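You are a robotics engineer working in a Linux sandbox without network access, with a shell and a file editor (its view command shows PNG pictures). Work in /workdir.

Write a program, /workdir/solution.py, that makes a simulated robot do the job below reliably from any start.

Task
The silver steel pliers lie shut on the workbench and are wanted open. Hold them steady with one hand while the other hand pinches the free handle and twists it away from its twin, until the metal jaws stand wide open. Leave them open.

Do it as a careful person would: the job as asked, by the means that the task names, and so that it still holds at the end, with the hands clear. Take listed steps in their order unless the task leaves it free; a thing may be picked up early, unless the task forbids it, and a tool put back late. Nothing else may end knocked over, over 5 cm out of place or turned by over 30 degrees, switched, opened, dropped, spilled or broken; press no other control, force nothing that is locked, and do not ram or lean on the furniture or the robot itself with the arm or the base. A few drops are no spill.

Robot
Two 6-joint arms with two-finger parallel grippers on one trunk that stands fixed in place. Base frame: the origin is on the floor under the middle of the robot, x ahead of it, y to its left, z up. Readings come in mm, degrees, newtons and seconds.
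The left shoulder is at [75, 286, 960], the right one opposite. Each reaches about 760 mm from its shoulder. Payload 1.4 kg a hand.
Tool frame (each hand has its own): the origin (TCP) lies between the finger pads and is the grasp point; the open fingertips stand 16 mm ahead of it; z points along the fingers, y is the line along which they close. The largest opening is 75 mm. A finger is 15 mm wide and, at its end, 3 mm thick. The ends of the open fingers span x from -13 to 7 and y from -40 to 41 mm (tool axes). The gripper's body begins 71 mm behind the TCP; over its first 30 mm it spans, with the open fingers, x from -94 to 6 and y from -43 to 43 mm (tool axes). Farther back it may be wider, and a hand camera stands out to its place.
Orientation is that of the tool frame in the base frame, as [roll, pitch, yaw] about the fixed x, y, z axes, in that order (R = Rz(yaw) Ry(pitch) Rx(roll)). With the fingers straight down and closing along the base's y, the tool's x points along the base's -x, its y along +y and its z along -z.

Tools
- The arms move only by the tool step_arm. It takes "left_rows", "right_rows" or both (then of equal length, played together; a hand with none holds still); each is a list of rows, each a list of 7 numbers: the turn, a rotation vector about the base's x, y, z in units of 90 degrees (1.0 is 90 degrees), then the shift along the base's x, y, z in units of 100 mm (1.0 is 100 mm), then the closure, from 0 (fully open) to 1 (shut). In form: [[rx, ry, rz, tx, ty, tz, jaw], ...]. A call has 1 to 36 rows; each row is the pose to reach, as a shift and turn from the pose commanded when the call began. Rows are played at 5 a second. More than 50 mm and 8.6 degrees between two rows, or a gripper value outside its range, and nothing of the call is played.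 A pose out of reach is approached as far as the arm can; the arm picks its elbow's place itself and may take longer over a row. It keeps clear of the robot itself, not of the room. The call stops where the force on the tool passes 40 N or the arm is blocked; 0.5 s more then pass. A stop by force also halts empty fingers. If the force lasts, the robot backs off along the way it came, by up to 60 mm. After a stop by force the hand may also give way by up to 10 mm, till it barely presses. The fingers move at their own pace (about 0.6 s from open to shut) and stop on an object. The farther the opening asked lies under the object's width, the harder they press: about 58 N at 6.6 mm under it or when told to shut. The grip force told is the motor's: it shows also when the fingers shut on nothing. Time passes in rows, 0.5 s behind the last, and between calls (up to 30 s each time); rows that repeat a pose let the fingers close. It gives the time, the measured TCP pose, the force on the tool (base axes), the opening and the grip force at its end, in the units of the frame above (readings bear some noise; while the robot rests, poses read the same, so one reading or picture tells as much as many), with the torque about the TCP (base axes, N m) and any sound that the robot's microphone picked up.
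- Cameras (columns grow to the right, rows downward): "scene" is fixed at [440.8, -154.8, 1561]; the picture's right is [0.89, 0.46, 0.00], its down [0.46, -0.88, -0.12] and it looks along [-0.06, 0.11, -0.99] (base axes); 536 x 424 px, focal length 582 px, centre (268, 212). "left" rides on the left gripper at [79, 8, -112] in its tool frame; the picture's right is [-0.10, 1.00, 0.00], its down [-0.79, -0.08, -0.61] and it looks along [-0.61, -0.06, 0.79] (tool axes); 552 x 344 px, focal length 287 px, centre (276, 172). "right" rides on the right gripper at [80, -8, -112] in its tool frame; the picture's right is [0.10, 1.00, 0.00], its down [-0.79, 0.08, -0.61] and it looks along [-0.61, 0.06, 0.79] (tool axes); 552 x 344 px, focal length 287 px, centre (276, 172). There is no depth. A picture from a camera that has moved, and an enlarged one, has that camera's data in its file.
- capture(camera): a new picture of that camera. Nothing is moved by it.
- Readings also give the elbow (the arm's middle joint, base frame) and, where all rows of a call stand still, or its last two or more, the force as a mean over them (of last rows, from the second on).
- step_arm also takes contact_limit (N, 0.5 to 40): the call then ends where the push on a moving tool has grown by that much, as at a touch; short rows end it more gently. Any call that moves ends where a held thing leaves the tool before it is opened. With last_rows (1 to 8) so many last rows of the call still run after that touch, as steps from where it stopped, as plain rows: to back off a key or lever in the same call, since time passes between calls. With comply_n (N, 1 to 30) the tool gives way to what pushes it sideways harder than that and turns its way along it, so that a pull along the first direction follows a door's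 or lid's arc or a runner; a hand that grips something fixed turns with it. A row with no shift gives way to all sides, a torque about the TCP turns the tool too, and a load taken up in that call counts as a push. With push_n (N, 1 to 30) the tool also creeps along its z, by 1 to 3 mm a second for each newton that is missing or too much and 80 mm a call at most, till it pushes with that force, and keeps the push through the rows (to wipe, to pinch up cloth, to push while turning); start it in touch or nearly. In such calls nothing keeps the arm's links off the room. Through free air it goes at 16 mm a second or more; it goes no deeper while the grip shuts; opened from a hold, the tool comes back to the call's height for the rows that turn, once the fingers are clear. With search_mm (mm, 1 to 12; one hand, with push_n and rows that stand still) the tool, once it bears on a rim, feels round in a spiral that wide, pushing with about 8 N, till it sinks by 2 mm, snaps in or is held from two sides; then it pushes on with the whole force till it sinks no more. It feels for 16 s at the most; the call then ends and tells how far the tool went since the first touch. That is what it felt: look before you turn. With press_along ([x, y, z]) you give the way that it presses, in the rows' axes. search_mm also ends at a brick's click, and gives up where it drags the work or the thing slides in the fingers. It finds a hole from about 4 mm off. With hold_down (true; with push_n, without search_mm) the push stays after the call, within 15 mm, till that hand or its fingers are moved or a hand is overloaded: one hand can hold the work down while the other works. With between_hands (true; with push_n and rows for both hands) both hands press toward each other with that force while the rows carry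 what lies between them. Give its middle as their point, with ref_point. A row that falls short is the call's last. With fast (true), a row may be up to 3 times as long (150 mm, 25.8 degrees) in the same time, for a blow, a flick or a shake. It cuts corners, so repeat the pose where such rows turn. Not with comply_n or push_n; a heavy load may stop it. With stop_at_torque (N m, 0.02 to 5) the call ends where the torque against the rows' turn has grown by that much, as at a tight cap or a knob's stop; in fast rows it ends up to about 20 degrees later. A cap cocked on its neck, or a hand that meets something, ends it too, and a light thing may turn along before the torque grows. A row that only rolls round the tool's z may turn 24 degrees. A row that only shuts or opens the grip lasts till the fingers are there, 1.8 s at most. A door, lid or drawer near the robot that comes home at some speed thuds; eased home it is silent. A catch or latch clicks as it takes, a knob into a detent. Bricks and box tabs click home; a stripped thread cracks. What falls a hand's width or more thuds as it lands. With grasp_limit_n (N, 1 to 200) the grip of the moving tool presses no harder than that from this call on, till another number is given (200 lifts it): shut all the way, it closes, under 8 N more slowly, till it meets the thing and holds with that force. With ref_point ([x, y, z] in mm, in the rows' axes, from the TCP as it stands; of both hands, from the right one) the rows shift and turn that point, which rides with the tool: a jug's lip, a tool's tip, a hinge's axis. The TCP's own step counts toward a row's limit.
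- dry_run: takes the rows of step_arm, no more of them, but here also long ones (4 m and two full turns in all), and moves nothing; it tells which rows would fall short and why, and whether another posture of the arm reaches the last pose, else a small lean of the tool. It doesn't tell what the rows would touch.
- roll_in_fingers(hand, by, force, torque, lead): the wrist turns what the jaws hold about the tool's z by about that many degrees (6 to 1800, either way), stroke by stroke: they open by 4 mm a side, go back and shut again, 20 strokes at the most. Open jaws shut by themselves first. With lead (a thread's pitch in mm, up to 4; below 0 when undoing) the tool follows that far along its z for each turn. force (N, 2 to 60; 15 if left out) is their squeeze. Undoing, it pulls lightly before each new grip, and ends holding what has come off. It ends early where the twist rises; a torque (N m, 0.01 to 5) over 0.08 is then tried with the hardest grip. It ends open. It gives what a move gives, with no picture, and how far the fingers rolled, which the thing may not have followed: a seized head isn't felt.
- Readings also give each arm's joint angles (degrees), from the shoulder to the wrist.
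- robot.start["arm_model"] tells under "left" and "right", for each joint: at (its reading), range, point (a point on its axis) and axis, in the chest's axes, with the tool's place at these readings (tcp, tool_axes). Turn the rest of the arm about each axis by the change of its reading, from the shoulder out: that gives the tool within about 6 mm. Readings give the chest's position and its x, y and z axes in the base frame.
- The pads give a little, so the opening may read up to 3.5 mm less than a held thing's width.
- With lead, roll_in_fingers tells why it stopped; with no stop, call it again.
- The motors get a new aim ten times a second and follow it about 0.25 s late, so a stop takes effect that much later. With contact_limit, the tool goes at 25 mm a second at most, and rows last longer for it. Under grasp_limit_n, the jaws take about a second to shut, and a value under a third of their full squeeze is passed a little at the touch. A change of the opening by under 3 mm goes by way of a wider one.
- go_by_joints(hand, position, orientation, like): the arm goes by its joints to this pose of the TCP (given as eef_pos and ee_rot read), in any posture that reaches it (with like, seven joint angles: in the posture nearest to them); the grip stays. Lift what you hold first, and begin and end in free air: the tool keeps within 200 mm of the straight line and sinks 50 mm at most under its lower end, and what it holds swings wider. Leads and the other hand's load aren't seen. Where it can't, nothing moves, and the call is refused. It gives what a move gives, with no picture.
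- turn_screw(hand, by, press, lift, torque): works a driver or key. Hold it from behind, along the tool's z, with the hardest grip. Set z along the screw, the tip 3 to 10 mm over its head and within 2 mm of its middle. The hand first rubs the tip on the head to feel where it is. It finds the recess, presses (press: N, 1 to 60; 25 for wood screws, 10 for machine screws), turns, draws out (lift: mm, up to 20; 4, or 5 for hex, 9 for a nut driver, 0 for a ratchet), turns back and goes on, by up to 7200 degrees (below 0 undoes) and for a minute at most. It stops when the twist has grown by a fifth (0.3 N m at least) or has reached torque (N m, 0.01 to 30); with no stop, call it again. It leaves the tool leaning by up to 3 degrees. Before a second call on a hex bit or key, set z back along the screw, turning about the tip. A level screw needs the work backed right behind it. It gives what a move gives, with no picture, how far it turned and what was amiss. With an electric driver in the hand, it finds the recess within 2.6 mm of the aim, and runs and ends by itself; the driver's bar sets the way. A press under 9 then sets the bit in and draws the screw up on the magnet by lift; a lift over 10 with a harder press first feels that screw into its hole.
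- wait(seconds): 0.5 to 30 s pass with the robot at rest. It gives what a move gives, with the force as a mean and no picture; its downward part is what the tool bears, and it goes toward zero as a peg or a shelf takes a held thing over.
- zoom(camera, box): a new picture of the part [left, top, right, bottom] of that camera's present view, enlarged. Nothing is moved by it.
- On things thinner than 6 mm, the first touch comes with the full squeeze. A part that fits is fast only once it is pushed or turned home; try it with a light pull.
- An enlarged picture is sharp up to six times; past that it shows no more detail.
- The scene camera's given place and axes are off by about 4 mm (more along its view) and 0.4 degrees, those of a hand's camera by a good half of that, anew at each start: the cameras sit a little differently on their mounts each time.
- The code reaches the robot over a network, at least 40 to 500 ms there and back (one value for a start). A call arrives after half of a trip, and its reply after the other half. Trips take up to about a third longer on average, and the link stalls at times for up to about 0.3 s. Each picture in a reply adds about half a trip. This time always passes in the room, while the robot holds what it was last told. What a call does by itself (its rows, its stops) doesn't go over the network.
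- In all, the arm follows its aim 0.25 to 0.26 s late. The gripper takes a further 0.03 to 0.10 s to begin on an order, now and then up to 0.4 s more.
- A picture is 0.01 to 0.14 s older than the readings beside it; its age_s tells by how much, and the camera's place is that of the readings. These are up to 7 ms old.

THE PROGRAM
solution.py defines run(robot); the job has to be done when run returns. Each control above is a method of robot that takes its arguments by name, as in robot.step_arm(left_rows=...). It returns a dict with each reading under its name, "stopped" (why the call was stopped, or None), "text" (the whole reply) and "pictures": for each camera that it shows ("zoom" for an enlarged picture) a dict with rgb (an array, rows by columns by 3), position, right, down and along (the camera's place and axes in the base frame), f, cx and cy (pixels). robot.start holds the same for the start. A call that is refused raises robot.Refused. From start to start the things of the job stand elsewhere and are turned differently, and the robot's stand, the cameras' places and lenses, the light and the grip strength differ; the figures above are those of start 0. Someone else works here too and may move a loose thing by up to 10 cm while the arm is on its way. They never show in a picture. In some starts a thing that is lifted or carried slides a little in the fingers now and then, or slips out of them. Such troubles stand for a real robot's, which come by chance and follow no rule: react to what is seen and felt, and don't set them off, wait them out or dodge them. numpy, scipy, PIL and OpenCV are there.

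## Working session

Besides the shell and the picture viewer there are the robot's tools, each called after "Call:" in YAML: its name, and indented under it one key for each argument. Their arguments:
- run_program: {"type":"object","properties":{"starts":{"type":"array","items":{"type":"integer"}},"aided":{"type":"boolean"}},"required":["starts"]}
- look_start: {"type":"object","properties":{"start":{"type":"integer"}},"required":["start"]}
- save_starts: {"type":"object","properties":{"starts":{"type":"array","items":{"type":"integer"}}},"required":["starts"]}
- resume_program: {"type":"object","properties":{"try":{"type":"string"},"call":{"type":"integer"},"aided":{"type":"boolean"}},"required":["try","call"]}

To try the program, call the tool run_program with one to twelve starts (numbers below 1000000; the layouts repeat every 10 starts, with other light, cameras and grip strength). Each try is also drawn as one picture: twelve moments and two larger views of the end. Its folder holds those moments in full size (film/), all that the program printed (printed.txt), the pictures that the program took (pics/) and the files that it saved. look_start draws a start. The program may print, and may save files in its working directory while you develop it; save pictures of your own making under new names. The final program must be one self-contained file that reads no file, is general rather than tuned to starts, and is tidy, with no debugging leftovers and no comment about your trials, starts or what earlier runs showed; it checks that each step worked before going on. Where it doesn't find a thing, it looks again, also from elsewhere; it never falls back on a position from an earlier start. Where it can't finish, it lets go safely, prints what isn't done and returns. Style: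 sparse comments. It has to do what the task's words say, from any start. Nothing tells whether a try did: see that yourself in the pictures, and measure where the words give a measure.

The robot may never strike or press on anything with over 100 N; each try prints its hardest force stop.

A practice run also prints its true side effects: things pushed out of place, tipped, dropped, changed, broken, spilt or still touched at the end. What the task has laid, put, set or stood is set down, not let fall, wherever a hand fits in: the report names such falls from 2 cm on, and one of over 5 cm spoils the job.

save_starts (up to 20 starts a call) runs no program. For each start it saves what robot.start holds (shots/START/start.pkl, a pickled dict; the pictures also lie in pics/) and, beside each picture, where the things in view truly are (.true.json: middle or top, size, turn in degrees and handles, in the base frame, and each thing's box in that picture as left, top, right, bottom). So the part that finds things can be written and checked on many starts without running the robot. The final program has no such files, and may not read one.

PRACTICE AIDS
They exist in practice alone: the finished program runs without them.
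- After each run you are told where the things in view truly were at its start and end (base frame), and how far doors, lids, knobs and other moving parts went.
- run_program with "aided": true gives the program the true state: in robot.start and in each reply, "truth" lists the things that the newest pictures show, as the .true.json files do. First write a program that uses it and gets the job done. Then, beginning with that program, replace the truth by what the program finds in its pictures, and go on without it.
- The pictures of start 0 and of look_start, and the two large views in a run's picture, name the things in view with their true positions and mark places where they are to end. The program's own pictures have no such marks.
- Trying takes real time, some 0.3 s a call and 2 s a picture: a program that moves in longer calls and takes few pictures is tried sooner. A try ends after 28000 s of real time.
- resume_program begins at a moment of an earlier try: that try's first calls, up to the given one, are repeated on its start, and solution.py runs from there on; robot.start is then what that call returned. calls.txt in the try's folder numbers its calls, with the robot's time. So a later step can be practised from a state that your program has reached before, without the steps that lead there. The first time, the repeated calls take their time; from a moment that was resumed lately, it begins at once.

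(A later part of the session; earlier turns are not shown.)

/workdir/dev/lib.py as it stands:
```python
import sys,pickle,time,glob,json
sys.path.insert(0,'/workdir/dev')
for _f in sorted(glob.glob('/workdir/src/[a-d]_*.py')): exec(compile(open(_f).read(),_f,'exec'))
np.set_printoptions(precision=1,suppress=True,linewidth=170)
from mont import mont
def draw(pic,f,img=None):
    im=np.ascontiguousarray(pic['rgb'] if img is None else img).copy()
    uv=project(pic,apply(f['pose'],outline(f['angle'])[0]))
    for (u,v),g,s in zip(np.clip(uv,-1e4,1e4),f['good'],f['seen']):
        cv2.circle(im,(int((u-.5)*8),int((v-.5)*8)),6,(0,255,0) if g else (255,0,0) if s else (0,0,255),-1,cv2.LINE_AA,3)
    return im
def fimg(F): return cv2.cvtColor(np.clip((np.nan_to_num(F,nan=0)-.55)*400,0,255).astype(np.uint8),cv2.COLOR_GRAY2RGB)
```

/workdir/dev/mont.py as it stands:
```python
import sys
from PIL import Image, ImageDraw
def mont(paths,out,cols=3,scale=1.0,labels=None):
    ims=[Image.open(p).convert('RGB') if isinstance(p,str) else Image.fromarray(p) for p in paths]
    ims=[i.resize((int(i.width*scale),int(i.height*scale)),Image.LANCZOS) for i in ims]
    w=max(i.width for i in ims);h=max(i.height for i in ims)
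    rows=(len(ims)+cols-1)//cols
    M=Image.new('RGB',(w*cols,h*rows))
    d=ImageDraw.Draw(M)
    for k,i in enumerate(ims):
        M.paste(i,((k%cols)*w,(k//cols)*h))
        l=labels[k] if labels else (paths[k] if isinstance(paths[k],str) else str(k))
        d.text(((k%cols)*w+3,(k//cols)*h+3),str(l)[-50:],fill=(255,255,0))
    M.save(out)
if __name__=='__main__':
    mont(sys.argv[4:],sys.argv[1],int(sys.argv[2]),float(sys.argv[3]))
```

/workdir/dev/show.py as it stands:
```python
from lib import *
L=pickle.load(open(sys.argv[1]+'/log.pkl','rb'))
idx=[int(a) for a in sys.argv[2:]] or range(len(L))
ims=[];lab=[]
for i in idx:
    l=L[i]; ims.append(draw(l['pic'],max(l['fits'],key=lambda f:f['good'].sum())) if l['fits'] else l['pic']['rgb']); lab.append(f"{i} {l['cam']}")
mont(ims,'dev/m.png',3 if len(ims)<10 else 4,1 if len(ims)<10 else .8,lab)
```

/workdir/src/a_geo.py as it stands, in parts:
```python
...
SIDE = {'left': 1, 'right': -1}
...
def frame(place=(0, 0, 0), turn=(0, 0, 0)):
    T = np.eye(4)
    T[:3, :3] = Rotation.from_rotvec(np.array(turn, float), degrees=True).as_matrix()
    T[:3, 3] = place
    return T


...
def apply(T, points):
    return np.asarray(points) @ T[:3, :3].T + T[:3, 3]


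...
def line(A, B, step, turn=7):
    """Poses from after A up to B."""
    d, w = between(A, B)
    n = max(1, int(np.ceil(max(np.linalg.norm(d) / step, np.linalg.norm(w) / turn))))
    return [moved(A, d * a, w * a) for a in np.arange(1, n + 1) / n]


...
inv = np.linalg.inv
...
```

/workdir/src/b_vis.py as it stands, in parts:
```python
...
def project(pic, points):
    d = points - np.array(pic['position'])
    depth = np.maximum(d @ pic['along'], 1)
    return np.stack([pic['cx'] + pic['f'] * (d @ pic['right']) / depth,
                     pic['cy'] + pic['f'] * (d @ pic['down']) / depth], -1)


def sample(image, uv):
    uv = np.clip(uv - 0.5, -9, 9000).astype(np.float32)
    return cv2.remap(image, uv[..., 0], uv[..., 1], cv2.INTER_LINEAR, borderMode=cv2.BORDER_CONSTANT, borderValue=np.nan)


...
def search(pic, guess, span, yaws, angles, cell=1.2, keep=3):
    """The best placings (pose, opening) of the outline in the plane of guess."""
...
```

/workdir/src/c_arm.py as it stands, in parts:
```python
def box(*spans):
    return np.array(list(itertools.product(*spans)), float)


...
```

View /workdir/dev/m.png

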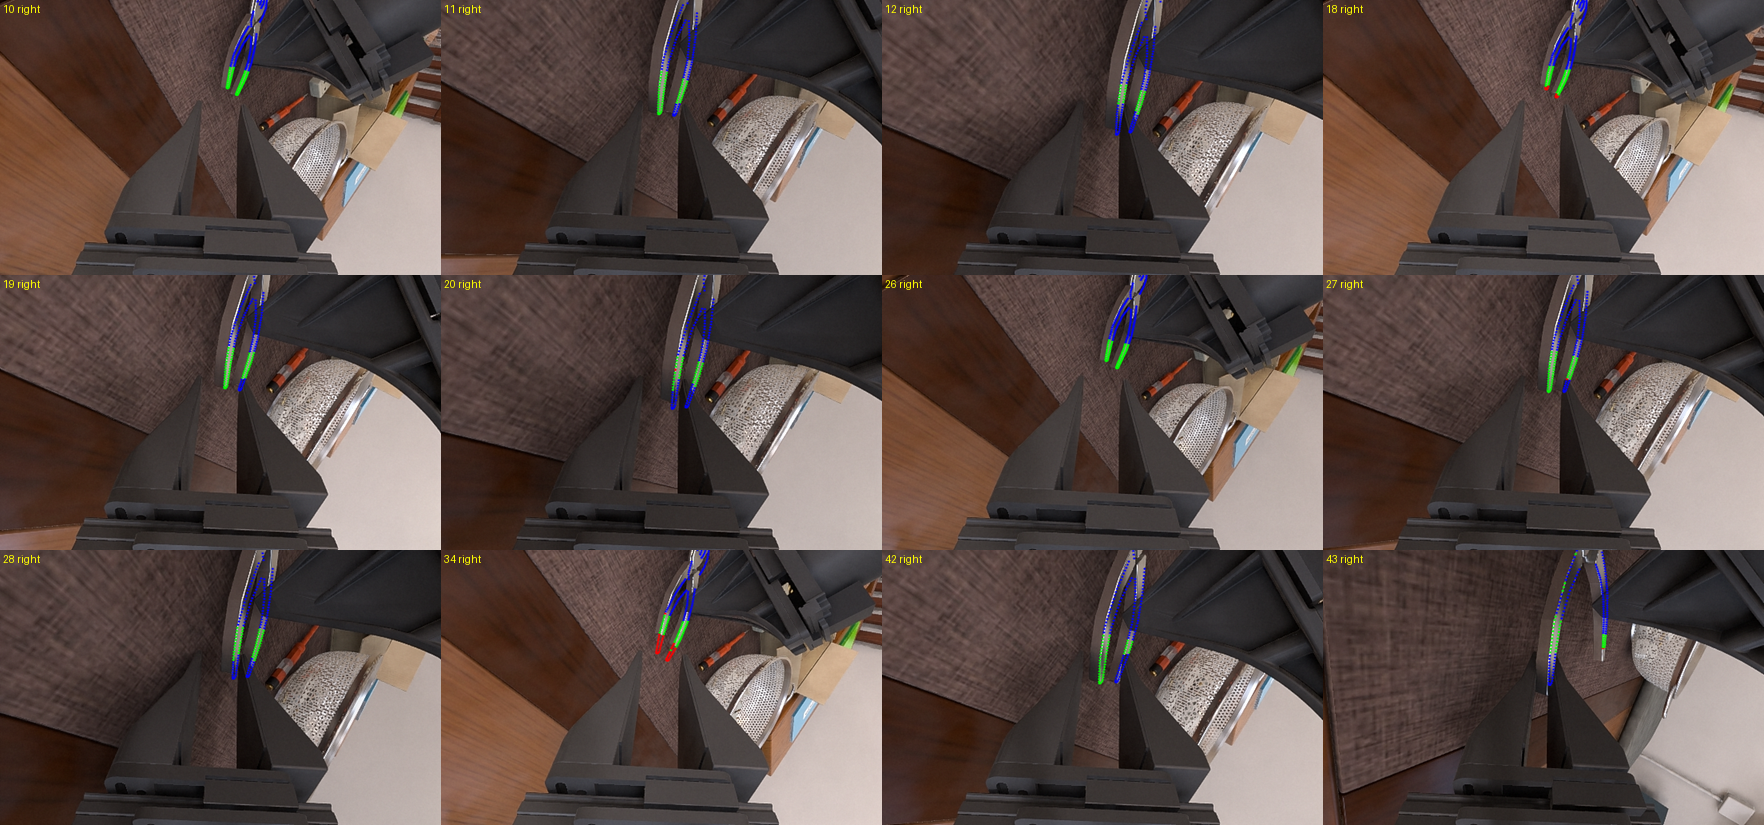

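```bash
cd /workdir; echo 6; sed -n 2,14p runs/010_start6/trace.txt | cut -c1-190; echo 7; sed -n '/^46 survey/,/^124 survey/p' runs/010_start7/trace.txt | sed 's/lag.*F/F/' | cut -c1-170; python3 dev/show.py runs/010_start6 2 3 4 7 8 9
```

```text
6
PLAN ('left', np.int64(55)) [520.   0.] 134 slant [0. 0. 0.] lean 35.0 room 27.0 25.0
15 look left #2 good 200/200 ang 0.3 d [-11.2  -7.1  -7.8] w [-0.3  0.7  0.2] tip [ 11.1  11.3 112.4]
18 glide left err [ 0.7 -0.2 -1.9] [ 0.5  0.  -0. ] lag [4.6 0.5 5.3] F [-2.4, 1.9, 1.2] w 23.8 z 772 TRUE [473.0, -10.0, 724.0] yaw -71.0 tilt 0 z [720.0, 728.0] open 0.0
18 look left #3 good 179/180 ang 0.0 d [-0.6  0.1  3.9] w [ 0.   0.2 -0.2] tip [-39.7  14.5  42.4]
20 glide left err [-1.6 -0.7 -1.5] [-0.2  0.2 -0.4] lag [-0.7  3.3  2.9] F [-4.6, 3.8, 0.5] w 23.8 z 749 TRUE [473.0, -10.0, 724.0] yaw -71.0 tilt 0 z [720.0, 728.0] open 0.0
20 look left #4 good 174/175 ang 0.0 d [-0.  -0.1  0.1] w [ 0.2 -0.3  0. ] tip [-59.8  16.   19.7]
23 glide left err [1.4 2.7 7. ] [-0.3  0.2  0.5] lag [ 0.5  4.6 11.6] F [-4.2, 5.4, 4.6] w 23.5 z 738 TRUE [473.0, -10.0, 724.0] yaw -71.0 tilt 0 z [720.0, 728.0] open 0.0
24 glide left err [1.5 2.  7.1] [0.7 0.4 0.6] lag [ 3.   5.1 19.4] F [3.7, 0.7, 5.9] w 23.5 z 738 TRUE [473.0, -10.0, 724.0] yaw -71.0 tilt 0 z [720.0, 728.0] open 0.0
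TROUBLE the left fingers did not get down beside the handle
26 fingers left lag [ 2.9  5.2 19.1] F [0.5, 4.0, 7.1] w 23.5 z 738 TRUE [473.0, -10.0, 724.0] yaw -71.0 tilt 0 z [720.0, 728.0] open 0.0
28 glide left err [-0.2  0.8 -1.6] [ 0.4 -0.2 -0.1] lag [-0.5 -0.6 -6.3] F [5.1, -2.7, -1.7] w 23.8 z 761 TRUE [473.0, -10.0, 724.0] yaw -71.0 tilt 0 z [720.0, 728.0] open 0.0
35 withdraw left lag [ 2.6 -0.9  0.8] F [2.6, 0.3, 0.7] w 23.8 z 1001 TRUE [473.0, -10.0, 724.0] yaw -71.0 tilt 0 z [720.0, 728.0] open 0.0
35 survey scene #6 good 212/217 ang 0.3 at [475.9  -2.6 720. ] 72 room -63
7
46 survey scene #6 good 215/217 ang -1.1 at [521.4 -42.9 720. ] 134 room 27
54 look left #7 good 207/211 ang -1.0 d [ 0.4 -0.9 15.5] w [-1.  -2.9  0.8] tip [ 21.2 -16.5  86. ]
57 glide left err [-1.4  2.7 -2.3] [0.5 0.5 0.1] F [-0.4, 1.7, 0.9] w 24.4 z 788 TRUE [529.0, -33.0, 724.0] yaw -9.0 tilt 0 z [720.0, 728.0] open -1.0
57 look left #8 good 206/209 ang -1.1 d [-4.5 -0.1 -0.1] w [-0.6 -0.   0.2] tip [-22.4 -17.7  43.1]
64 glide left err [-3.   0.7 -3. ] [0.5 0.6 0.1] F [-5.9, 4.4, 2.4] w 24.4 z 763 TRUE [529.0, -33.0, 724.0] yaw -9.0 tilt 0 z [720.0, 728.0] open -1.0
64 look left #9 good 178/179 ang -1.3 d [-2.8  0.3 -0.3] w [ 0.   0.  -0.2] tip [-43.  -15.   17.4]
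66 glide left err [-0.3 -1.  -0.1] [-0.1 -0.1 -0.1] F [-5.4, 3.5, 1.2] w 24.4 z 749 TRUE [529.0, -33.0, 724.0] yaw -9.0 tilt 0 z [720.0, 728.0] open -1.0
69 fingers left F [-3.9, 3.4, 1.4] w 7.2 z 749 TRUE [529.0, -32.0, 725.0] yaw -14.0 tilt 2 z [719.0, 731.0] open 3.3
76 glide left err [ 0.1  1.7 -1.1] [0.3 0.1 0.1] F [-1.3, 0.3, -2.6] w 7.2 z 763 TRUE [526.0, -31.0, 736.0] yaw -14.0 tilt 9 z [725.0, 748.0] open 4.4
80 look right #10 good 76/90 ang 2.7 d [-3.4 15.   2.8] w [  3.4   3.1 -10.8] tip [-148.5   80.7   77.7]
84 glide right err [-0.3  0.   1.4] [ 0.3 -0.3  0.1] F [3.1, -0.6, -0.9] w 24.4 z 788 TRUE [527.0, -31.0, 737.0] yaw -14.0 tilt 9 z [726.0, 749.0] open 4.4
84 look right #11 good 106/122 ang 2.9 d [  1.   -6.7 -10.2] w [-0.4  1.7  1.7] tip [-93.5  41.9  42.9]
87 glide right err [ 0.4  0.9 -1.4] [0.  0.  0.2] F [-3.3, -1.7, 1.6] w 24.4 z 752 TRUE [528.0, -31.0, 738.0] yaw -14.0 tilt 9 z [726.0, 750.0] open 4.3
87 look right #12 good 95/106 ang 0.8 d [ 2.  -5.2  5.1] w [-0.8 -1.7 -3.7] tip [-83.5  14.    4.9]
90 glide right err [0.6 1.2 0.3] [ 0.1 -0.2  0.1] F [1.7, -0.4, 1.6] w 24.4 z 744 TRUE [528.0, -31.0, 738.0] yaw -14.0 tilt 9 z [726.0, 750.0] open 4.3
92 fingers right F [1.0, 0.4, 0.6] w 9.2 z 743 TRUE [528.0, -31.0, 738.0] yaw -14.0 tilt 9 z [727.0, 750.0] open 2.6
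TROUBLE the right hand does not see the pliers where they were
96 look right #13 good 36/107 ang 35.5 d [-21.7   3.8   2.2] w [-1.1 -1.9 -5.1] tip [-84.4  39.3 -16.7]
98 fingers right F [2.9, -0.7, -2.5] w 24.0 z 744 TRUE [524.0, -34.0, 739.0] yaw -16.0 tilt 8 z [729.0, 749.0] open 35.6
100 glide right err [1.7 1.  1.5] [ 0.3 -0.4  0.1] F [1.8, 0.3, -3.8] w 24.0 z 766 TRUE [525.0, -34.0, 739.0] yaw -16.0 tilt 8 z [730.0, 749.0] open 35.9
109 withdraw right F [-0.8, 1.2, -2.3] w 24.0 z 995 TRUE [526.0, -34.0, 740.0] yaw -16.0 tilt 8 z [730.0, 750.0] open 35.9
112 glide left err [ 4.2 -0.7  7.7] [-0.6 -0.7  0.5] F [-3.3, 2.0, 3.9] w 7.2 z 756 TRUE [531.0, -34.0, 731.0] yaw -15.0 tilt 8 z [721.0, 742.0] open 26.4
114 fingers left F [-3.3, 2.2, 2.7] w 24.2 z 752 TRUE [531.0, -35.0, 724.0] yaw -15.0 tilt 0 z [720.0, 728.0] open 25.9
116 glide left err [ 1.  -0.9 -0.4] [-0.2 -0.1  0.1] F [3.0, -2.3, -2.1] w 24.2 z 770 TRUE [531.0, -35.0, 724.0] yaw -15.0 tilt 0 z [720.0, 728.0] open 25.9
124 withdraw left F [2.6, -1.1, 1.6] w 24.2 z 999 TRUE [531.0, -35.0, 724.0] yaw -15.0 tilt 0 z [720.0, 728.0] open 25.9
124 survey scene #15 good 214/217 ang 25.7 at [523.1 -44.1 720. ] 127 room 24
```

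View /workdir/dev/m.png

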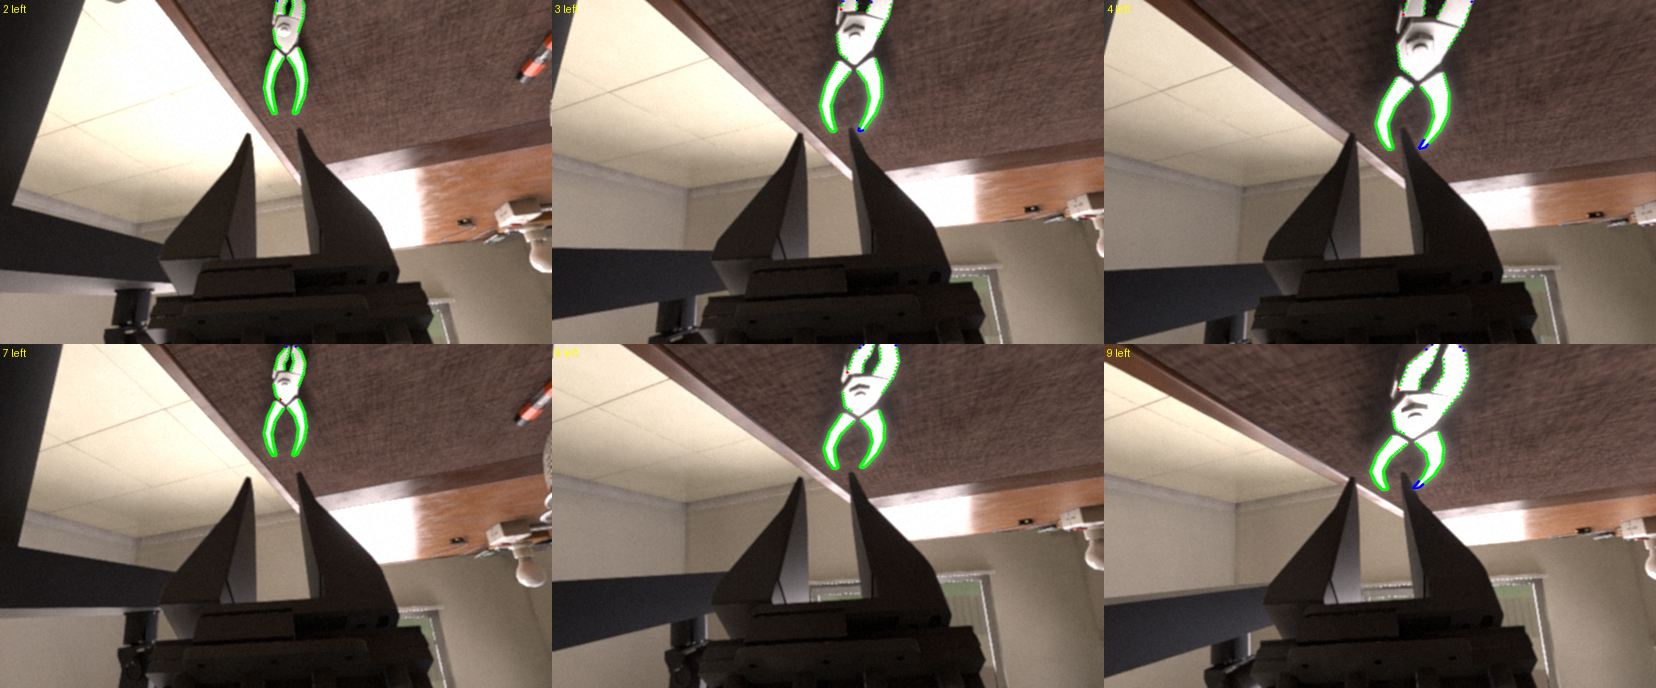

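```bash
cd /workdir; cat > dev/t4.py <<'E'
from lib import *
import re
ims=[];lab=[]
for d in sorted(glob.glob('runs/010_*'))+['runs/009_start8']:
    T=open(d+'/trace.txt').read().split('\n'); res={'left':[],'right':[]}
    for i,l in enumerate(T):
        m=re.match(r'\d+ fingers (\w+) .* w ([\d.]+) z (\d+)',l)
        if m and float(m[2])<12 and 'glide' in T[i-1] and 'tilt 0' in T[i-1]:
            e=re.search(r'err \[([^\]]*)\]',T[i-1])[1].split(); res[m[1]].append((round(float(e[2])-1.5,1),float(m[2])))
    print(d[-6:],res)
    L=pickle.load(open(d+'/log.pkl','rb'))
    for h in SIDE:
        l=[l for l in L if l['cam']==h][0]; st=l['state']; pic=l['pic']
        Tt=frame(st[h+'_eef_pos'],Rotation.from_euler('xyz',st[h+'_ee_rot'],degrees=True).as_rotvec(degrees=True)); w=st[h+'_width']
        c=project(pic,apply(Tt,[0,0,10])); x0,y0=int(c[0])-50,int(c[1])-20
        im=cv2.resize((255*(pic['rgb'][y0:y0+70,x0:x0+100]/255)**.6).astype(np.uint8),None,fx=4,fy=4,interpolation=cv2.INTER_CUBIC)
        for s in (1,-1):
            for x,y in ((5.5,0),(5.5,3),(-5,0)):
                pts=np.array([(x+b*(.07 if x>0 else -.9),s*(w/2+y+(.29*b if y else 0)),16-b) for b in (0,30)])
                uv=(project(pic,apply(Tt,pts))-[x0,y0])*4
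                cv2.line(im,*[tuple(int(a) for a in p) for p in uv],(0,255,0),1,cv2.LINE_AA)
        ims.append(im);lab.append(d[-6:]+h)
mont(ims,'dev/m.png',4,1,lab)
E
python3 dev/t4.py
```

```text
start0 {'left': [(1.0, 7.4), (1.0, 7.4), (0.9, 7.4), (1.2, 7.4), (1.0, 7.4), (1.5, 7.4)], 'right': [(-3.1, 6.7)]}
start1 {'left': [(0.2, 7.0), (-0.4, 5.5), (-0.6, 7.4), (-1.1, 7.0)], 'right': [(-2.8, 7.0)]}
start2 {'left': [(0.5, 6.7), (0.6, 7.4)], 'right': [(-1.5, 6.1)]}
start3 {'left': [(-0.5, 6.0), (0.0, 7.4)], 'right': []}
start4 {'left': [(0.4, 5.8), (-0.6, 7.0)], 'right': [(-1.5, 7.0)]}
start5 {'left': [(2.7, 5.5), (2.4, 7.0)], 'right': [(0.3, 6.7)]}
start6 {'left': [(4.0, 5.9), (4.2, 6.2), (4.2, 6.2), (3.8, 7.0), (4.1, 7.0), (3.4, 7.0)], 'right': []}
start7 {'left': [(-1.6, 7.2), (-2.0, 7.2), (-1.5, 7.0)], 'right': [(-0.4, 6.4)]}
start9 {'left': [(-2.1, 5.7), (-1.2, 7.2)], 'right': [(0.1, 6.9)]}
start8 {'left': [(2.8, 6.7), (1.2, 7.0)], 'right': []}
```

View /workdir/dev/m.png

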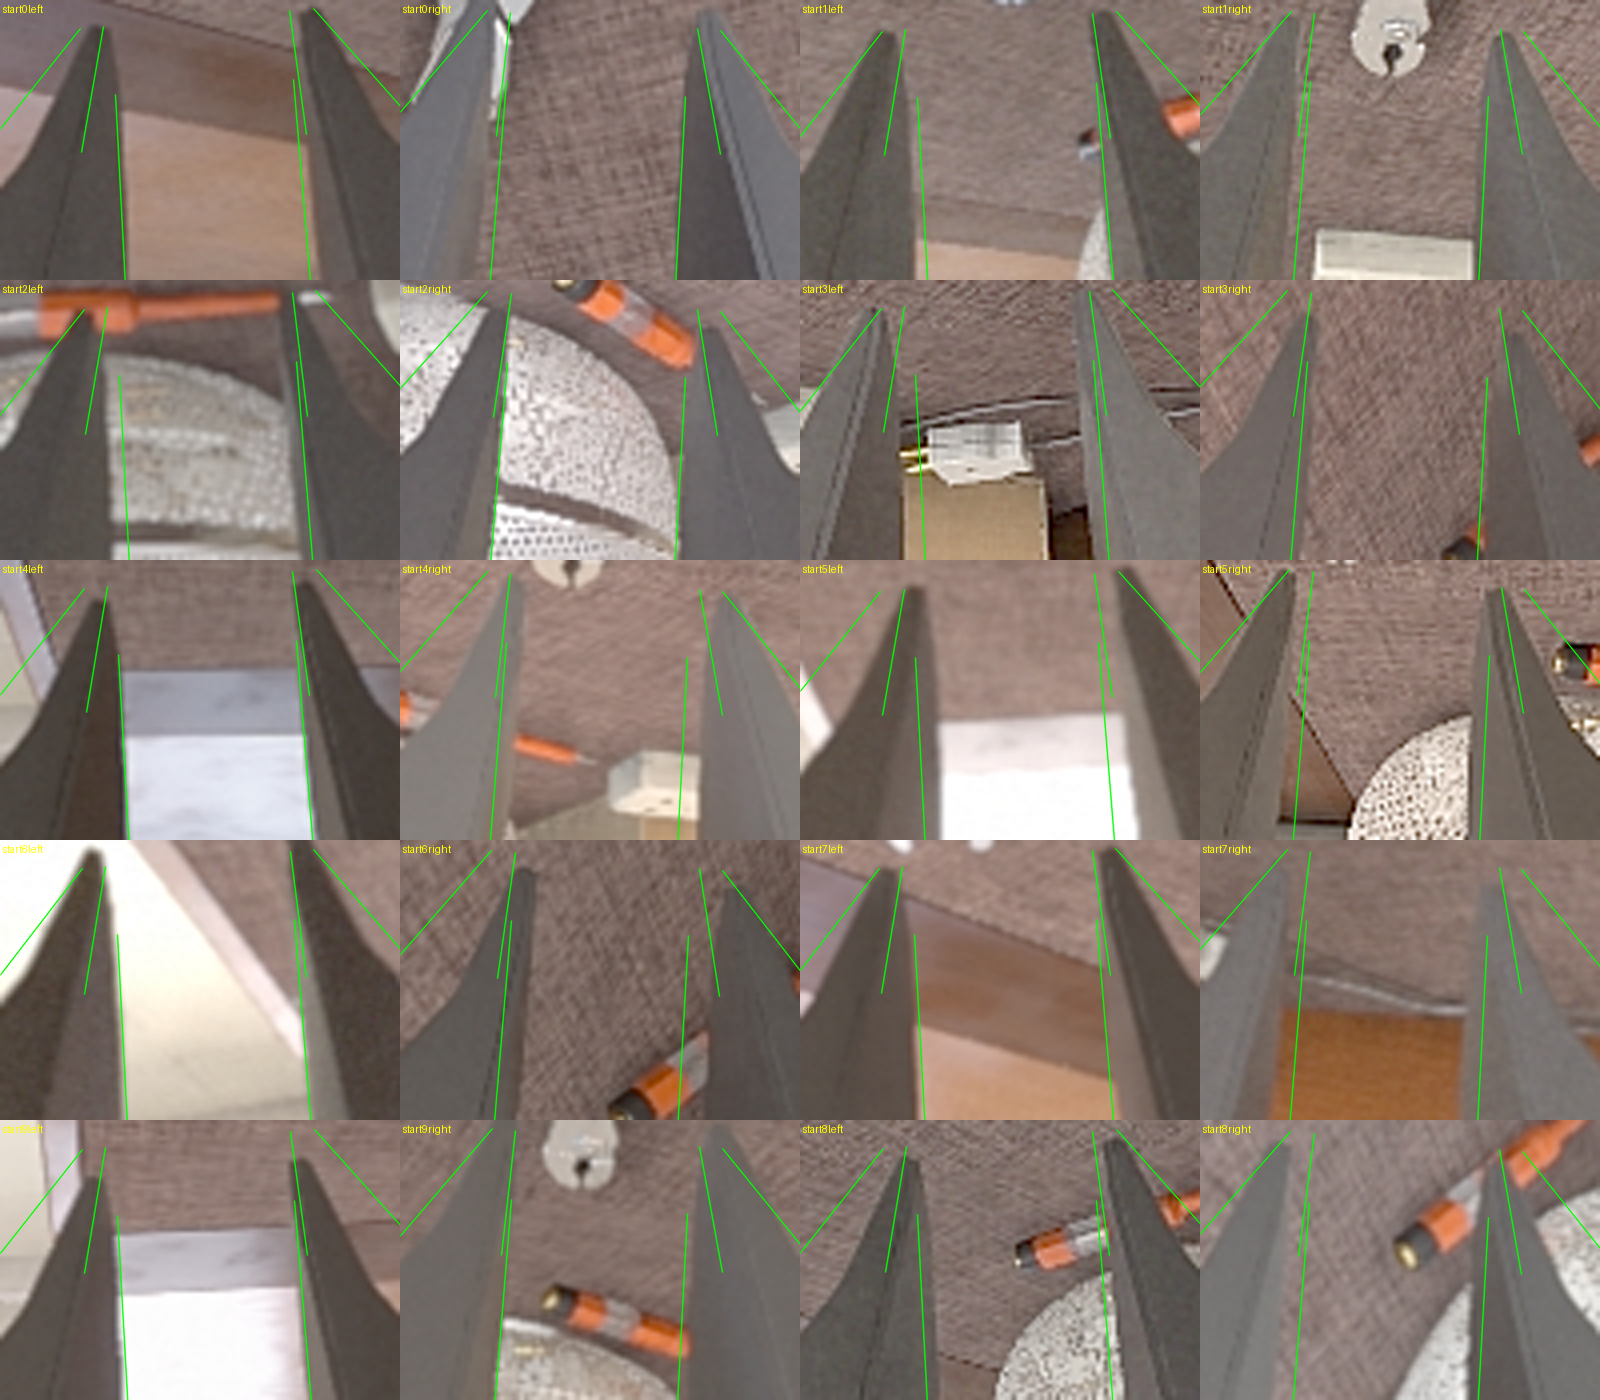

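```bash
cd /workdir; cat > dev/t5.py <<'E'
from lib import *
def tool(st,h): return frame(st[h+'_eef_pos'],Rotation.from_euler('xyz',st[h+'_ee_rot'],degrees=True).as_rotvec(degrees=True))
ims=[]
for d,h,i in (('runs/010_start6','left',2),('runs/010_start4','left',None),('runs/010_start0','right',11)):
    L=pickle.load(open(d+'/log.pkl','rb'))
    l=L[i] if i else [l for l in L if l['cam']==h][0]; st=l['state'];pic=l['pic'];T=tool(st,h)
    k=6;Y,B=np.meshgrid(np.arange(-50*k,50*k)/k,np.arange(-8*k,72*k)/k)
    uv=project(pic,apply(T,np.stack([5.5+.07*B,Y,16-B],-1)))
    im=cv2.remap((255*(pic['rgb']/255)**.55).astype(np.uint8),(uv[...,0]-.5).astype('f'),(uv[...,1]-.5).astype('f'),cv2.INTER_CUBIC)
    for y in range(-50,50,10): im[:,(y+50)*k]=(0,255,0) if y else (255,0,0)
    for b in range(0,72,10): im[(b+8)*k]=(0,255,0)
    ims.append(im); print(st[h+'_width'],apply(inv(T),pic['position']),pic['f'])
mont(ims,'dev/m.png',3,1)
E
python3 dev/t5.py
```

```text
23.8 [  80.5    7.9 -111.9] 286.9
23.8 [  79.     7.2 -112.3] 286.9
23.6 [  78.9   -7.  -112.5] 286.9
```

View /workdir/dev/m.png

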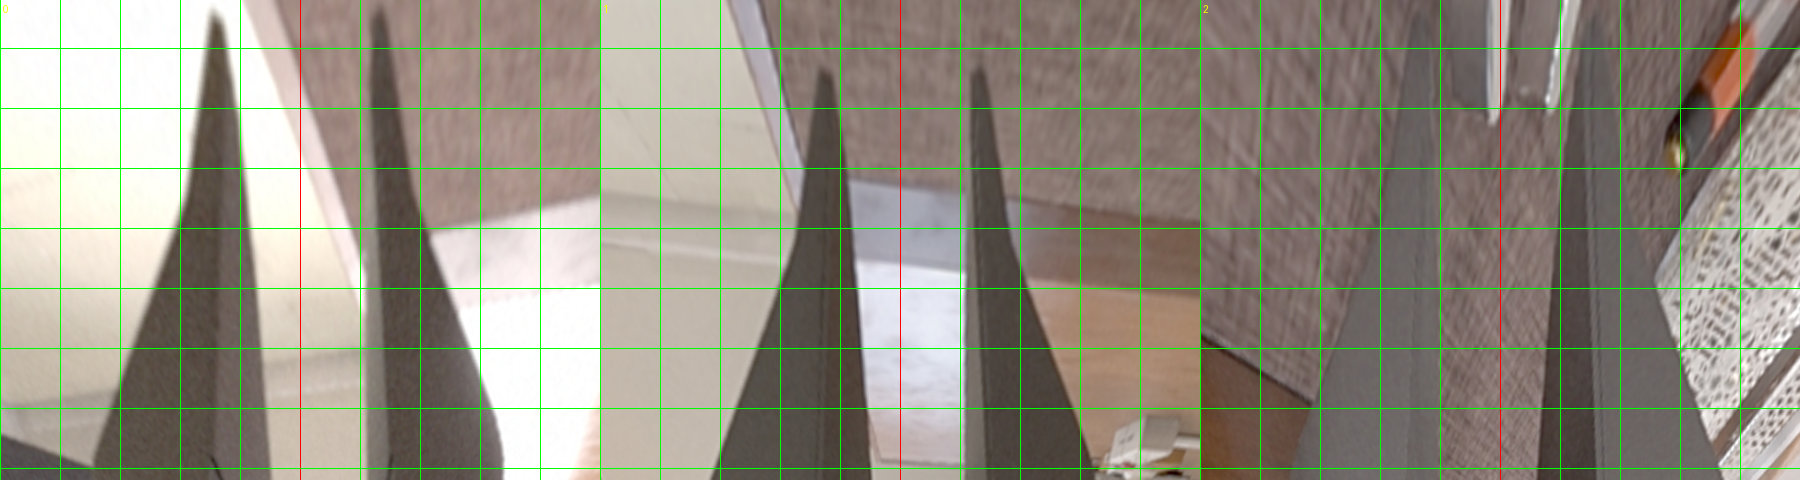

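```bash
cd /workdir; cat > dev/t6.py <<'E'
from lib import *
import re
def tool(st,h): return frame(st[h+'_eef_pos'],Rotation.from_euler('xyz',st[h+'_ee_rot'],degrees=True).as_rotvec(degrees=True))
FINGER=[(-36.5,0,-19),(-5,0,16),(5.5,0,16),(5.5,1.8,16),(7.7,6.3,-15),(10,19.5,-48)]
SHARE=(8,3,3,10,10)
MOUNTS=box(*[np.arange(-7,7.1,.5)]*3)
def finger_edges(gap):
    c=np.array(FINGER)+[0,gap/2,0]
    pts=np.array([[a+(b-a)*(i+d)/n for d in (.5,.6)] for a,b,n in zip(c,c[1:],SHARE) for i in range(n)])
    return np.concatenate([pts,pts*[1,-1,1]])
def evidence(pic,T,gap):
    log=cv2.GaussianBlur(np.log(pic['rgb'].astype(np.float32)+10),(0,0),1.0)
    f=np.dstack([log[...,1],3*(log[...,1]-log[...,0])])
    g=np.dstack([cv2.Sobel(f,cv2.CV_32F,*d)/8 for d in ((1,0),(0,1))])
    pts=finger_edges(gap); uv=project(pic,apply(T,pts)); t=uv[:,1]-uv[:,0]; t/=np.linalg.norm(t,axis=1)[:,None]
    G=sample(g,project(pic,apply(T,pts[:,0]-MOUNTS[:,None])))
    across=np.linalg.norm(G[...,:2]*t[:,1:]-G[...,2:]*t[:,:1],axis=-1)
    along=np.linalg.norm(G[...,:2]*t[:,:1]+G[...,2:]*t[:,1:],axis=-1)
    return np.nan_to_num(across/(across+along+.08)).sum(1)
if __name__=='__main__':
  ims=[];lab=[];A=[]
  for d in sorted(glob.glob('runs/010_*'))+['runs/009_start8']:
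    L=pickle.load(open(d+'/log.pkl','rb'))
    for h in SIDE:
        ls=[l for l in L if l['cam']==h and l['state'][h+'_width']>20][:6]; t0=time.time()
        E=[evidence(l['pic'],tool(l['state'],h),l['state'][h+'_width']) for l in ls]
        m=MOUNTS[(sum(E)-.02*(MOUNTS**2).sum(1)).argmax()];A.append(m)
        print(d[-6:],h[0],m,'|',*[MOUNTS[(e-.02*(MOUNTS**2).sum(1)).argmax()] for e in E],round((time.time()-t0)/len(ls),2))
        l=ls[0];pic=l['pic'];T=tool(l['state'],h);w=l['state'][h+'_width']
        c=project(pic,apply(T,[0,0,10])); x0,y0=int(c[0])-100,int(c[1])-25
        im=cv2.resize((255*(pic['rgb'][y0:y0+130,x0:x0+200]/255)**.6).astype(np.uint8),None,fx=2,fy=2,interpolation=cv2.INTER_CUBIC)
        for u,v in (project(pic,apply(T,finger_edges(w)[:,0]-m))-[x0,y0])*2: cv2.circle(im,(int((u-.5)*8),int((v-.5)*8)),8,(0,255,0),-1,cv2.LINE_AA,3)
        ims.append(im);lab.append(d[-6:]+h)
  print(np.mean(A,0),np.std(A,0)); mont(ims,'dev/m.png',4,1,lab)
E
python3 dev/t6.py
```

```text
start0 l [-4.  -1.5  7. ] | [-3.5 -1.5  6. ] [-3.5 -1.   6. ] [-3.  -1.5  5. ] [-4.  -1.5  7. ] [-4.  -1.5  6.5] [-3.5 -1.5  6. ] 0.38
start0 r [-6.5  0.5  6. ] | [-7.   1.5  6. ] [-6.5  1.   5.5] [-7.  2.  7.] [-7.  0.  7.] [-6.  -0.5  5.5] [-7.  0.  7.] 0.43
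start1 l [-4.5  0.   7. ] | [-4.   0.   6.5] [-4.5  0.5  7. ] [-4.   0.   6.5] [-4.   0.5  7. ] [-4.5  0.   7. ] [-4.5  0.5  7. ] 0.43
start1 r [-3.5  1.5  7. ] | [-3.   1.5  6. ] [-3.   1.5  6.5] [-3.5  1.5  7. ] [-3.5  1.5  6.5] [-2.5  1.5  5.5] [-3.5  1.5  7. ] 0.41
start2 l [-1.5  1.5  3. ] | [-1.5  1.5  2.5] [-2.   1.   3.5] [-2.   1.5  5. ] [-1.5  1.   4. ] [-2.   1.5  3.5] [-2.   1.5  3.5] 0.47
start2 r [-2.5  0.   6.5] | [-1.5  0.5  6. ] [-1.   0.   5.5] [-2.   0.5  7. ] [-3.   0.5  5.5] [-2.5  0.   5. ] [-3.   0.5  4.5] 0.41
start3 l [-4.  1.  7.] | [-2.5  2.   3.5] [-2.  2.  3.] [-2.5  1.5  5. ] [-2.5  1.   5. ] [-2.5  1.5  3.5] [-3.   1.   4.5] 0.41
start3 r [ 0.5 -1.   4.5] | [ 0.  -0.5  5.5] [ 0.5 -1.   4.5] [ 0.5 -1.   4. ] 0.4
start4 l [-1.  -0.5  5. ] | [-1.  -0.5  5. ] [ 0.5 -0.5  2. ] [-1.  -0.5  4.5] [-0.5 -0.5  3.5] [ 0.  -0.5  3. ] [0.  0.  2.5] 0.37
start4 r [-2.5 -2.   5. ] | [-3.5 -1.5  7. ] [-2. -2.  4.] [-2.  -2.   4.5] [-3.  -2.   5.5] [-1.5 -2.5  3.5] [-2.5 -2.   7. ] 0.38
start5 l [-2.  -3.   2.5] | [-2. -3.  3.] [-1.5 -3.5  2. ] [-1.5 -3.5  2.5] [-2. -3.  3.] [-2. -3.  1.] [-3. -3.  4.] 0.38
start5 r [-3.5  2.5  6.5] | [-3.   2.5  6. ] [-2.5  2.5  5. ] [-3.   2.5  5.5] [-2.   2.   3.5] [-1.   2.   1.5] [-2.  2.  4.] 0.41
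start6 l [-4.   0.   2.5] | [-4.5 -0.5  3.5] [-3.5  0.   1.5] [-2.5  0.5 -0.5] [-4.   0.   2.5] [-3.5  0.   1.5] [-4.  0.  2.] 0.4
start6 r [-2.  -2.5  7. ] | [-2.  -2.5  6.5] [-1.5 -2.5  6.5] [-2. -2.  7.] [-2. -2.  7.] [-1.  -2.5  5. ] [-2. -2.  7.] 0.41
start7 l [-4.  -0.5  7. ] | [-4.  -0.5  6. ] [-4.  -0.5  7. ] [-3.5 -0.5  7. ] [-3.5 -0.5  6. ] [-3.5  0.   6. ] [-4.  -0.5  6.5] 0.42
start7 r [-1.   2.5  7. ] | [-1.5  3.   7. ] [-1.  3.  6.] [-1.   2.5  6.5] [-0.5  2.   6. ] [0. 2. 5.] [-0.5  2.   7. ] 0.43
start9 l [0. 0. 7.] | [0.5 0.  6.5] [1. 0. 5.] [1.5 0.5 4.5] [0.5 0.  5. ] [0.  0.5 6.5] [0.  0.5 6. ] 0.4
start9 r [-6.5 -0.5  6. ] | [-6.   0.   4.5] [-5.5  0.   3.5] [-7.  0.  7.] [-5.  -1.   3.5] [-4.5 -1.5  1. ] [-5.5 -1.   4.5] 0.41
start8 l [-0.5 -1.5  3.5] | [-0.5 -1.5  3. ] [-0.5 -1.5  3.5] [-1.  -1.5  4.5] [-0.5 -1.5  3.5] [-1.  -1.5  4.5] [ 0.  -2.   2.5] 0.4
start8 r [-2.5  2.5  7. ] | [-2.5  2.5  7. ] [-2.   2.5  6.5] [-2.   2.   6.5] 0.43
[-2.8 -0.1  5.7] [1.9 1.6 1.6]
```

View /workdir/dev/m.png

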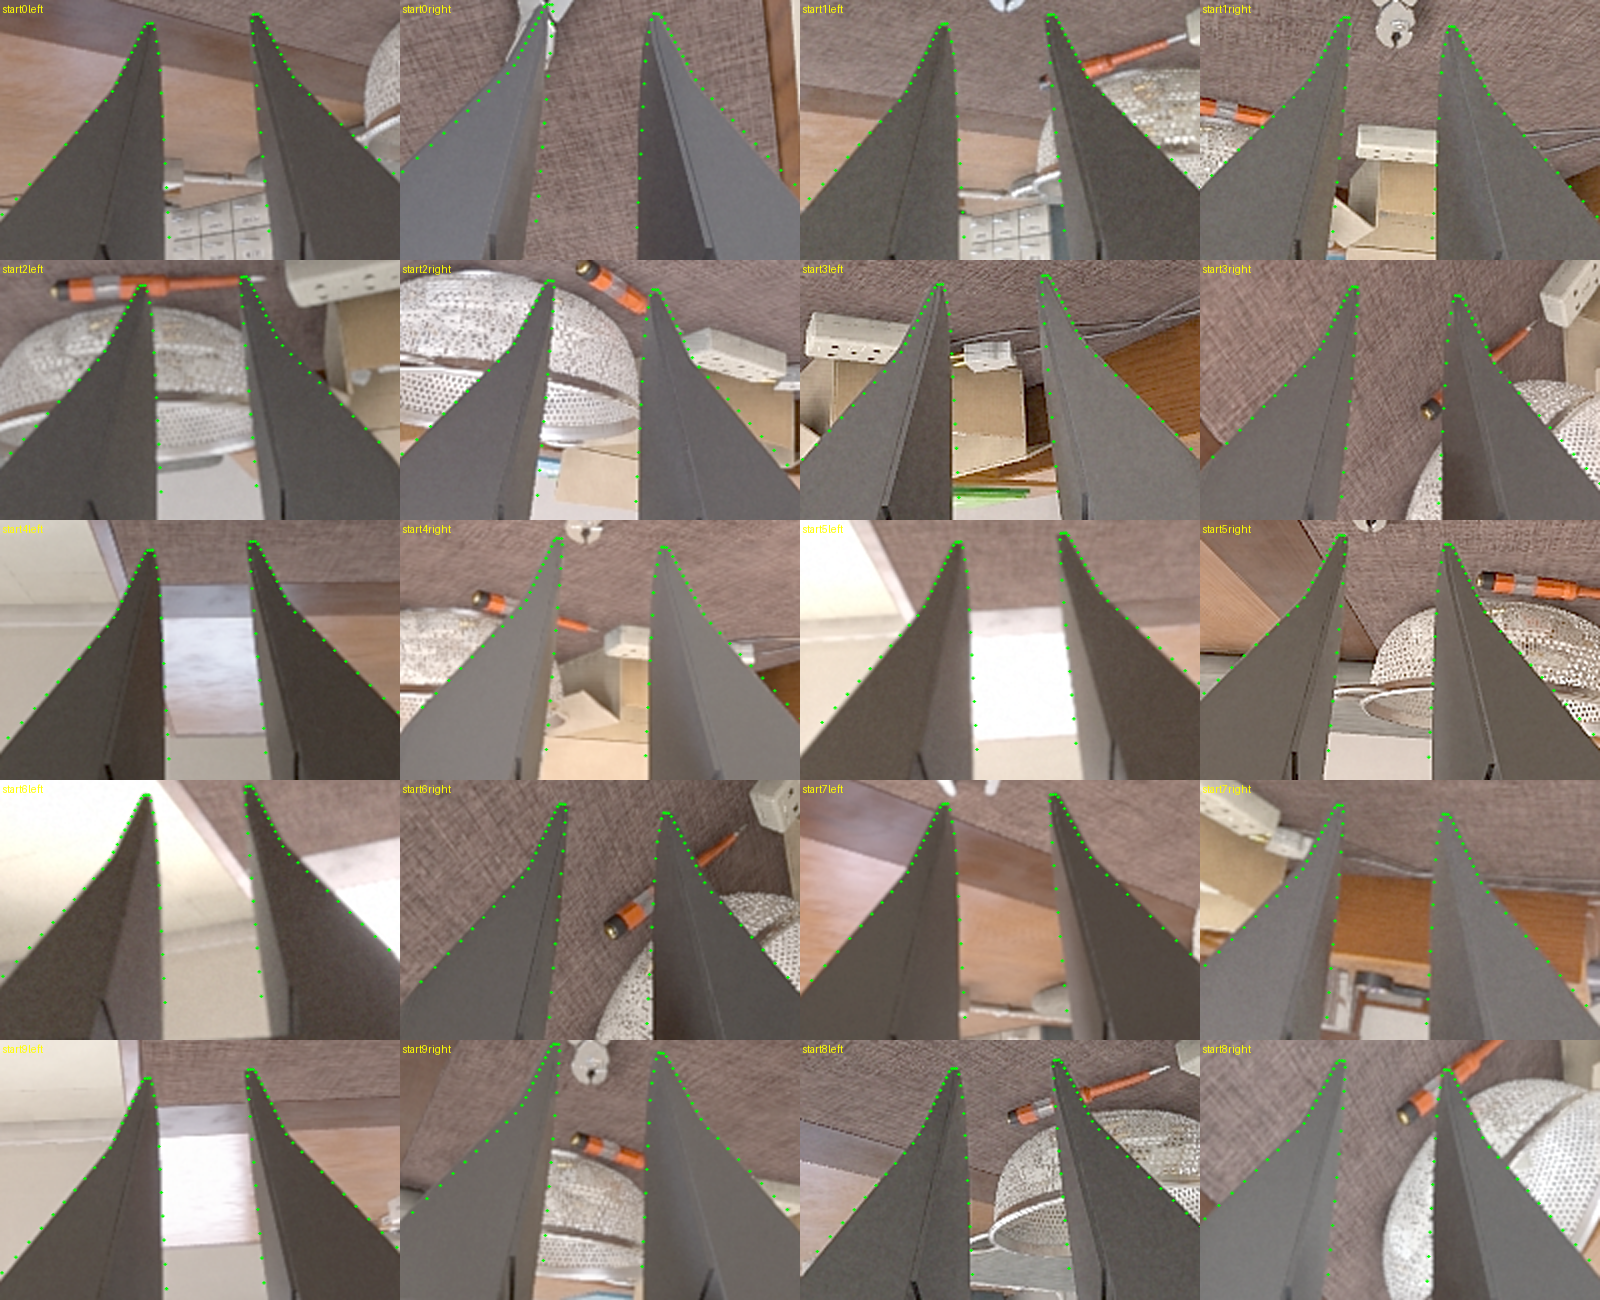

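```bash
cd /workdir; cat > dev/t7.py <<'E'
import t6
from t6 import *
ray=np.array([-75,0,128.]);ray/=np.linalg.norm(ray);side=np.array([ray[2],0,-ray[0]])
grid=box(np.arange(-6,6.1,.5),np.arange(-6,6.1,.5),np.arange(-8,8.1,2))
t6.MOUNTS=grid@np.array([side,[0,1,0],ray])
D=[]
for d in sorted(glob.glob('runs/010_*'))+['runs/009_start8']:
    L=pickle.load(open(d+'/log.pkl','rb'))
    for h in SIDE: D.append((d[-6:],h,[l for l in L if l['cam']==h and l['state'][h+'_width']>20][:3]))
for a,b,c,e in ((.5,1.9,6.7,20.2),(.8,2.2,7,20.7),(.8,2.2,6.7,20.2),(.8,2.2,7,21.2)):
    t6.FINGER=[(-36.5,a,-19),(-5,a,16),(5.5,a,16),(5.5,b,16),(7.7,c,-15),(10,e,-48)]
    A=[];S=[]
    for d,h,ls in D:
        E=sum(evidence(l['pic'],tool(l['state'],h),24) for l in ls); A.append(grid[E.argmax()]);S.append(E.max())
    A=np.array(A);print(a,b,c,e,np.mean(S),A.mean(0),A.std(0)); print(A[::2].T,A[1::2].T,sep='\n')
E
python3 dev/t7.py
```

```text
0.5 1.9 6.7 20.2 121.34424439902742 [0.8 0.1 3.7] [1.7 1.6 3.1]
[[ 0.   0.   0.5  0.   2.   0.  -2.   0.5  4.   1.5]
 [-1.   0.5  1.5  2.  -0.5 -3.   0.5 -0.5  0.5 -1.5]
 [ 2.   8.   0.   0.   2.   2.  -2.   8.   0.   2. ]]
[[-2.5  1.   2.   3.   0.5  0.   2.5  2.5 -2.5  2. ]
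 [ 1.5  1.5  0.  -1.  -2.   2.  -2.5  2.5  0.   2.5]
 [ 8.   6.   4.   2.   4.   2.   6.   8.   4.   8. ]]
0.8 2.2 7 20.7 119.93407464741158 [1.  0.1 0.6] [1.7 1.7 4.2]
[[ 0.5  0.5  1.   0.   2.   0.5 -2.   0.5  4.   1.5]
 [-1.   0.5  2.   2.5  0.  -3.   0.5 -0.5  0.5 -1. ]
 [ 0.   6.  -4.  -4.  -4.   0.  -4.   8.  -2.  -6. ]]
[[-2.   1.   2.5  3.   1.   0.5  2.5  3.  -2.5  2. ]
 [ 1.5  1.5  0.  -1.5 -2.   2.  -3.   2.5 -0.5  2. ]
 [ 8.   4.   2.  -4.   2.   0.   2.   6.   0.   2. ]]
0.8 2.2 6.7 20.2 121.51506489802493 [0.7 0.1 1.5] [1.7 1.6 4.2]
[[ 0.   0.   0.5  0.   1.5  0.  -2.   0.5  4.   1. ]
 [-1.   0.5  1.5  2.   0.  -3.   0.5 -0.5  0.5 -1. ]
 [ 0.   6.   0.   0.  -6.   0.  -4.   8.  -2.  -4. ]]
[[-2.5  1.   2.   3.   0.5  0.   2.5  2.5 -3.   2. ]
 [ 1.5  1.5  0.  -1.5 -2.   2.  -2.5  2.5 -0.5  2.5]
 [ 8.   6.   2.  -4.   2.   0.   6.   6.   0.   6. ]]
0.8 2.2 7 21.2 116.46973564332271 [1.  0.1 0.3] [1.7 1.7 3.9]
[[ 0.5  0.5  1.   0.   2.   0.5 -1.5  0.5  4.5  1.5]
 [-1.   0.5  2.   2.5  0.  -3.   0.5 -0.5  0.5 -1. ]
 [ 0.   6.  -4.  -4.  -4.   0.  -4.   6.  -2.  -6. ]]
[[-2.   1.   2.5  3.   1.   0.5  2.5  3.  -2.5  2. ]
 [ 1.5  1.5  0.  -1.5 -2.   2.  -3.   2.5 -0.5  2. ]
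 [ 8.   4.   2.  -4.   2.   0.   0.   4.   0.   2. ]]
```

```bash
cd /workdir; cat > dev/t7.py <<'E'
import t6
from t6 import *
ray=np.array([-75,0,128.]);ray/=np.linalg.norm(ray);side=np.array([ray[2],0,-ray[0]])
grid=box(np.arange(-6,6.1,.5),np.arange(-6,6.1,.5),np.arange(-10,10.1,1))
t6.MOUNTS=grid@np.array([side,[0,1,0],ray])
D=[]
for s in (0,1,2,3,4,5,6,7,9,8):
    st=pickle.load(open(f'shots/{s}/start.pkl','rb'))
    for h in SIDE: D.append((s,h,st))
for a,b,c,e in ((.65,2.1,6.7,20.2),(.3,1.8,6.4,19.8)):
    t6.FINGER=[(-36.5,a,-19),(-5,a,16),(5.5,a,16),(5.5,b,16),(7.7,c,-15),(10,e,-48)]
    A=[];S=[];ims=[]
    for d,h,st in D:
        pic=st['pictures'][h];T=tool(st,h)
        E=evidence(pic,T,75); A.append(grid[E.argmax()]);S.append(E.max())
        c0=project(pic,apply(T,[0,0,10])); x0,y0=int(c0[0])-200,int(c0[1])-25
        im=np.ascontiguousarray((255*(pic['rgb'][y0:y0+130,x0:x0+400]/255)**.6).astype(np.uint8));im=cv2.resize(im,None,fx=1.5,fy=1.5)
        for u,v in (project(pic,apply(T,finger_edges(75)[:,0]-t6.MOUNTS[E.argmax()]))-[x0,y0])*1.5: cv2.circle(im,(int((u-.5)*8),int((v-.5)*8)),8,(0,255,0),-1,cv2.LINE_AA,3)
        ims.append(im)
    A=np.array(A);print(a,b,c,e,np.mean(S),A.mean(0),A.std(0),[st[h+'_width'] for _,h,st in D]); print(A[::2].T,A[1::2].T,sep='\n')
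mont(ims[:12],'dev/m.png',3,1)
E
python3 dev/t7.py
```

```text
0.65 2.1 6.7 20.2 39.13022378754922 [0.6 0.1 0.8] [1.8 1.6 3. ] [75.0, 75.0, 75.1, 75.1, 75.0, 75.0, 75.0, 75.0, 75.1, 75.1, 75.1, 75.1, 75.0, 75.0, 75.0, 75.0, 75.0, 75.0, 74.9, 74.9]
[[ 0.  -1.   0.5  0.5  1.5 -1.  -2.5  0.5  3.   1. ]
 [-0.5  0.5  1.5  2.   0.  -3.  -0.5 -1.   0.  -1. ]
 [ 2.   4.  -1.   2.  -2.  -2.  -5.   6.   0.  -4. ]]
[[-1.  -0.5  2.   4.   1.   0.5  3.   2.5 -3.   1.5]
 [ 0.5  2.   0.   0.  -2.   2.  -2.5  2.5 -1.   3. ]
 [ 7.   1.   2.  -2.   1.   0.   3.   0.   1.   3. ]]
0.3 1.8 6.4 19.8 39.38766510987097 [0.7 0.1 2.2] [1.7 1.6 3.1] [75.0, 75.0, 75.1, 75.1, 75.0, 75.0, 75.0, 75.0, 75.1, 75.1, 75.1, 75.1, 75.0, 75.0, 75.0, 75.0, 75.0, 75.0, 74.9, 74.9]
[[ 0.  -1.   0.5  1.   1.5 -1.  -2.   0.5  3.   1. ]
 [-0.5  0.   1.5  1.5  0.  -3.  -0.5 -1.   0.  -1.5]
 [ 3.   5.   0.   4.  -1.  -1.  -3.   7.   1.  -3. ]]
[[-1.   0.   2.   4.   1.   0.5  3.   3.  -3.   1.5]
 [ 1.   2.   0.   0.  -1.5  2.  -2.5  3.  -1.   3. ]
 [ 9.   4.   4.  -1.   2.   1.   5.   3.   2.   4. ]]
```

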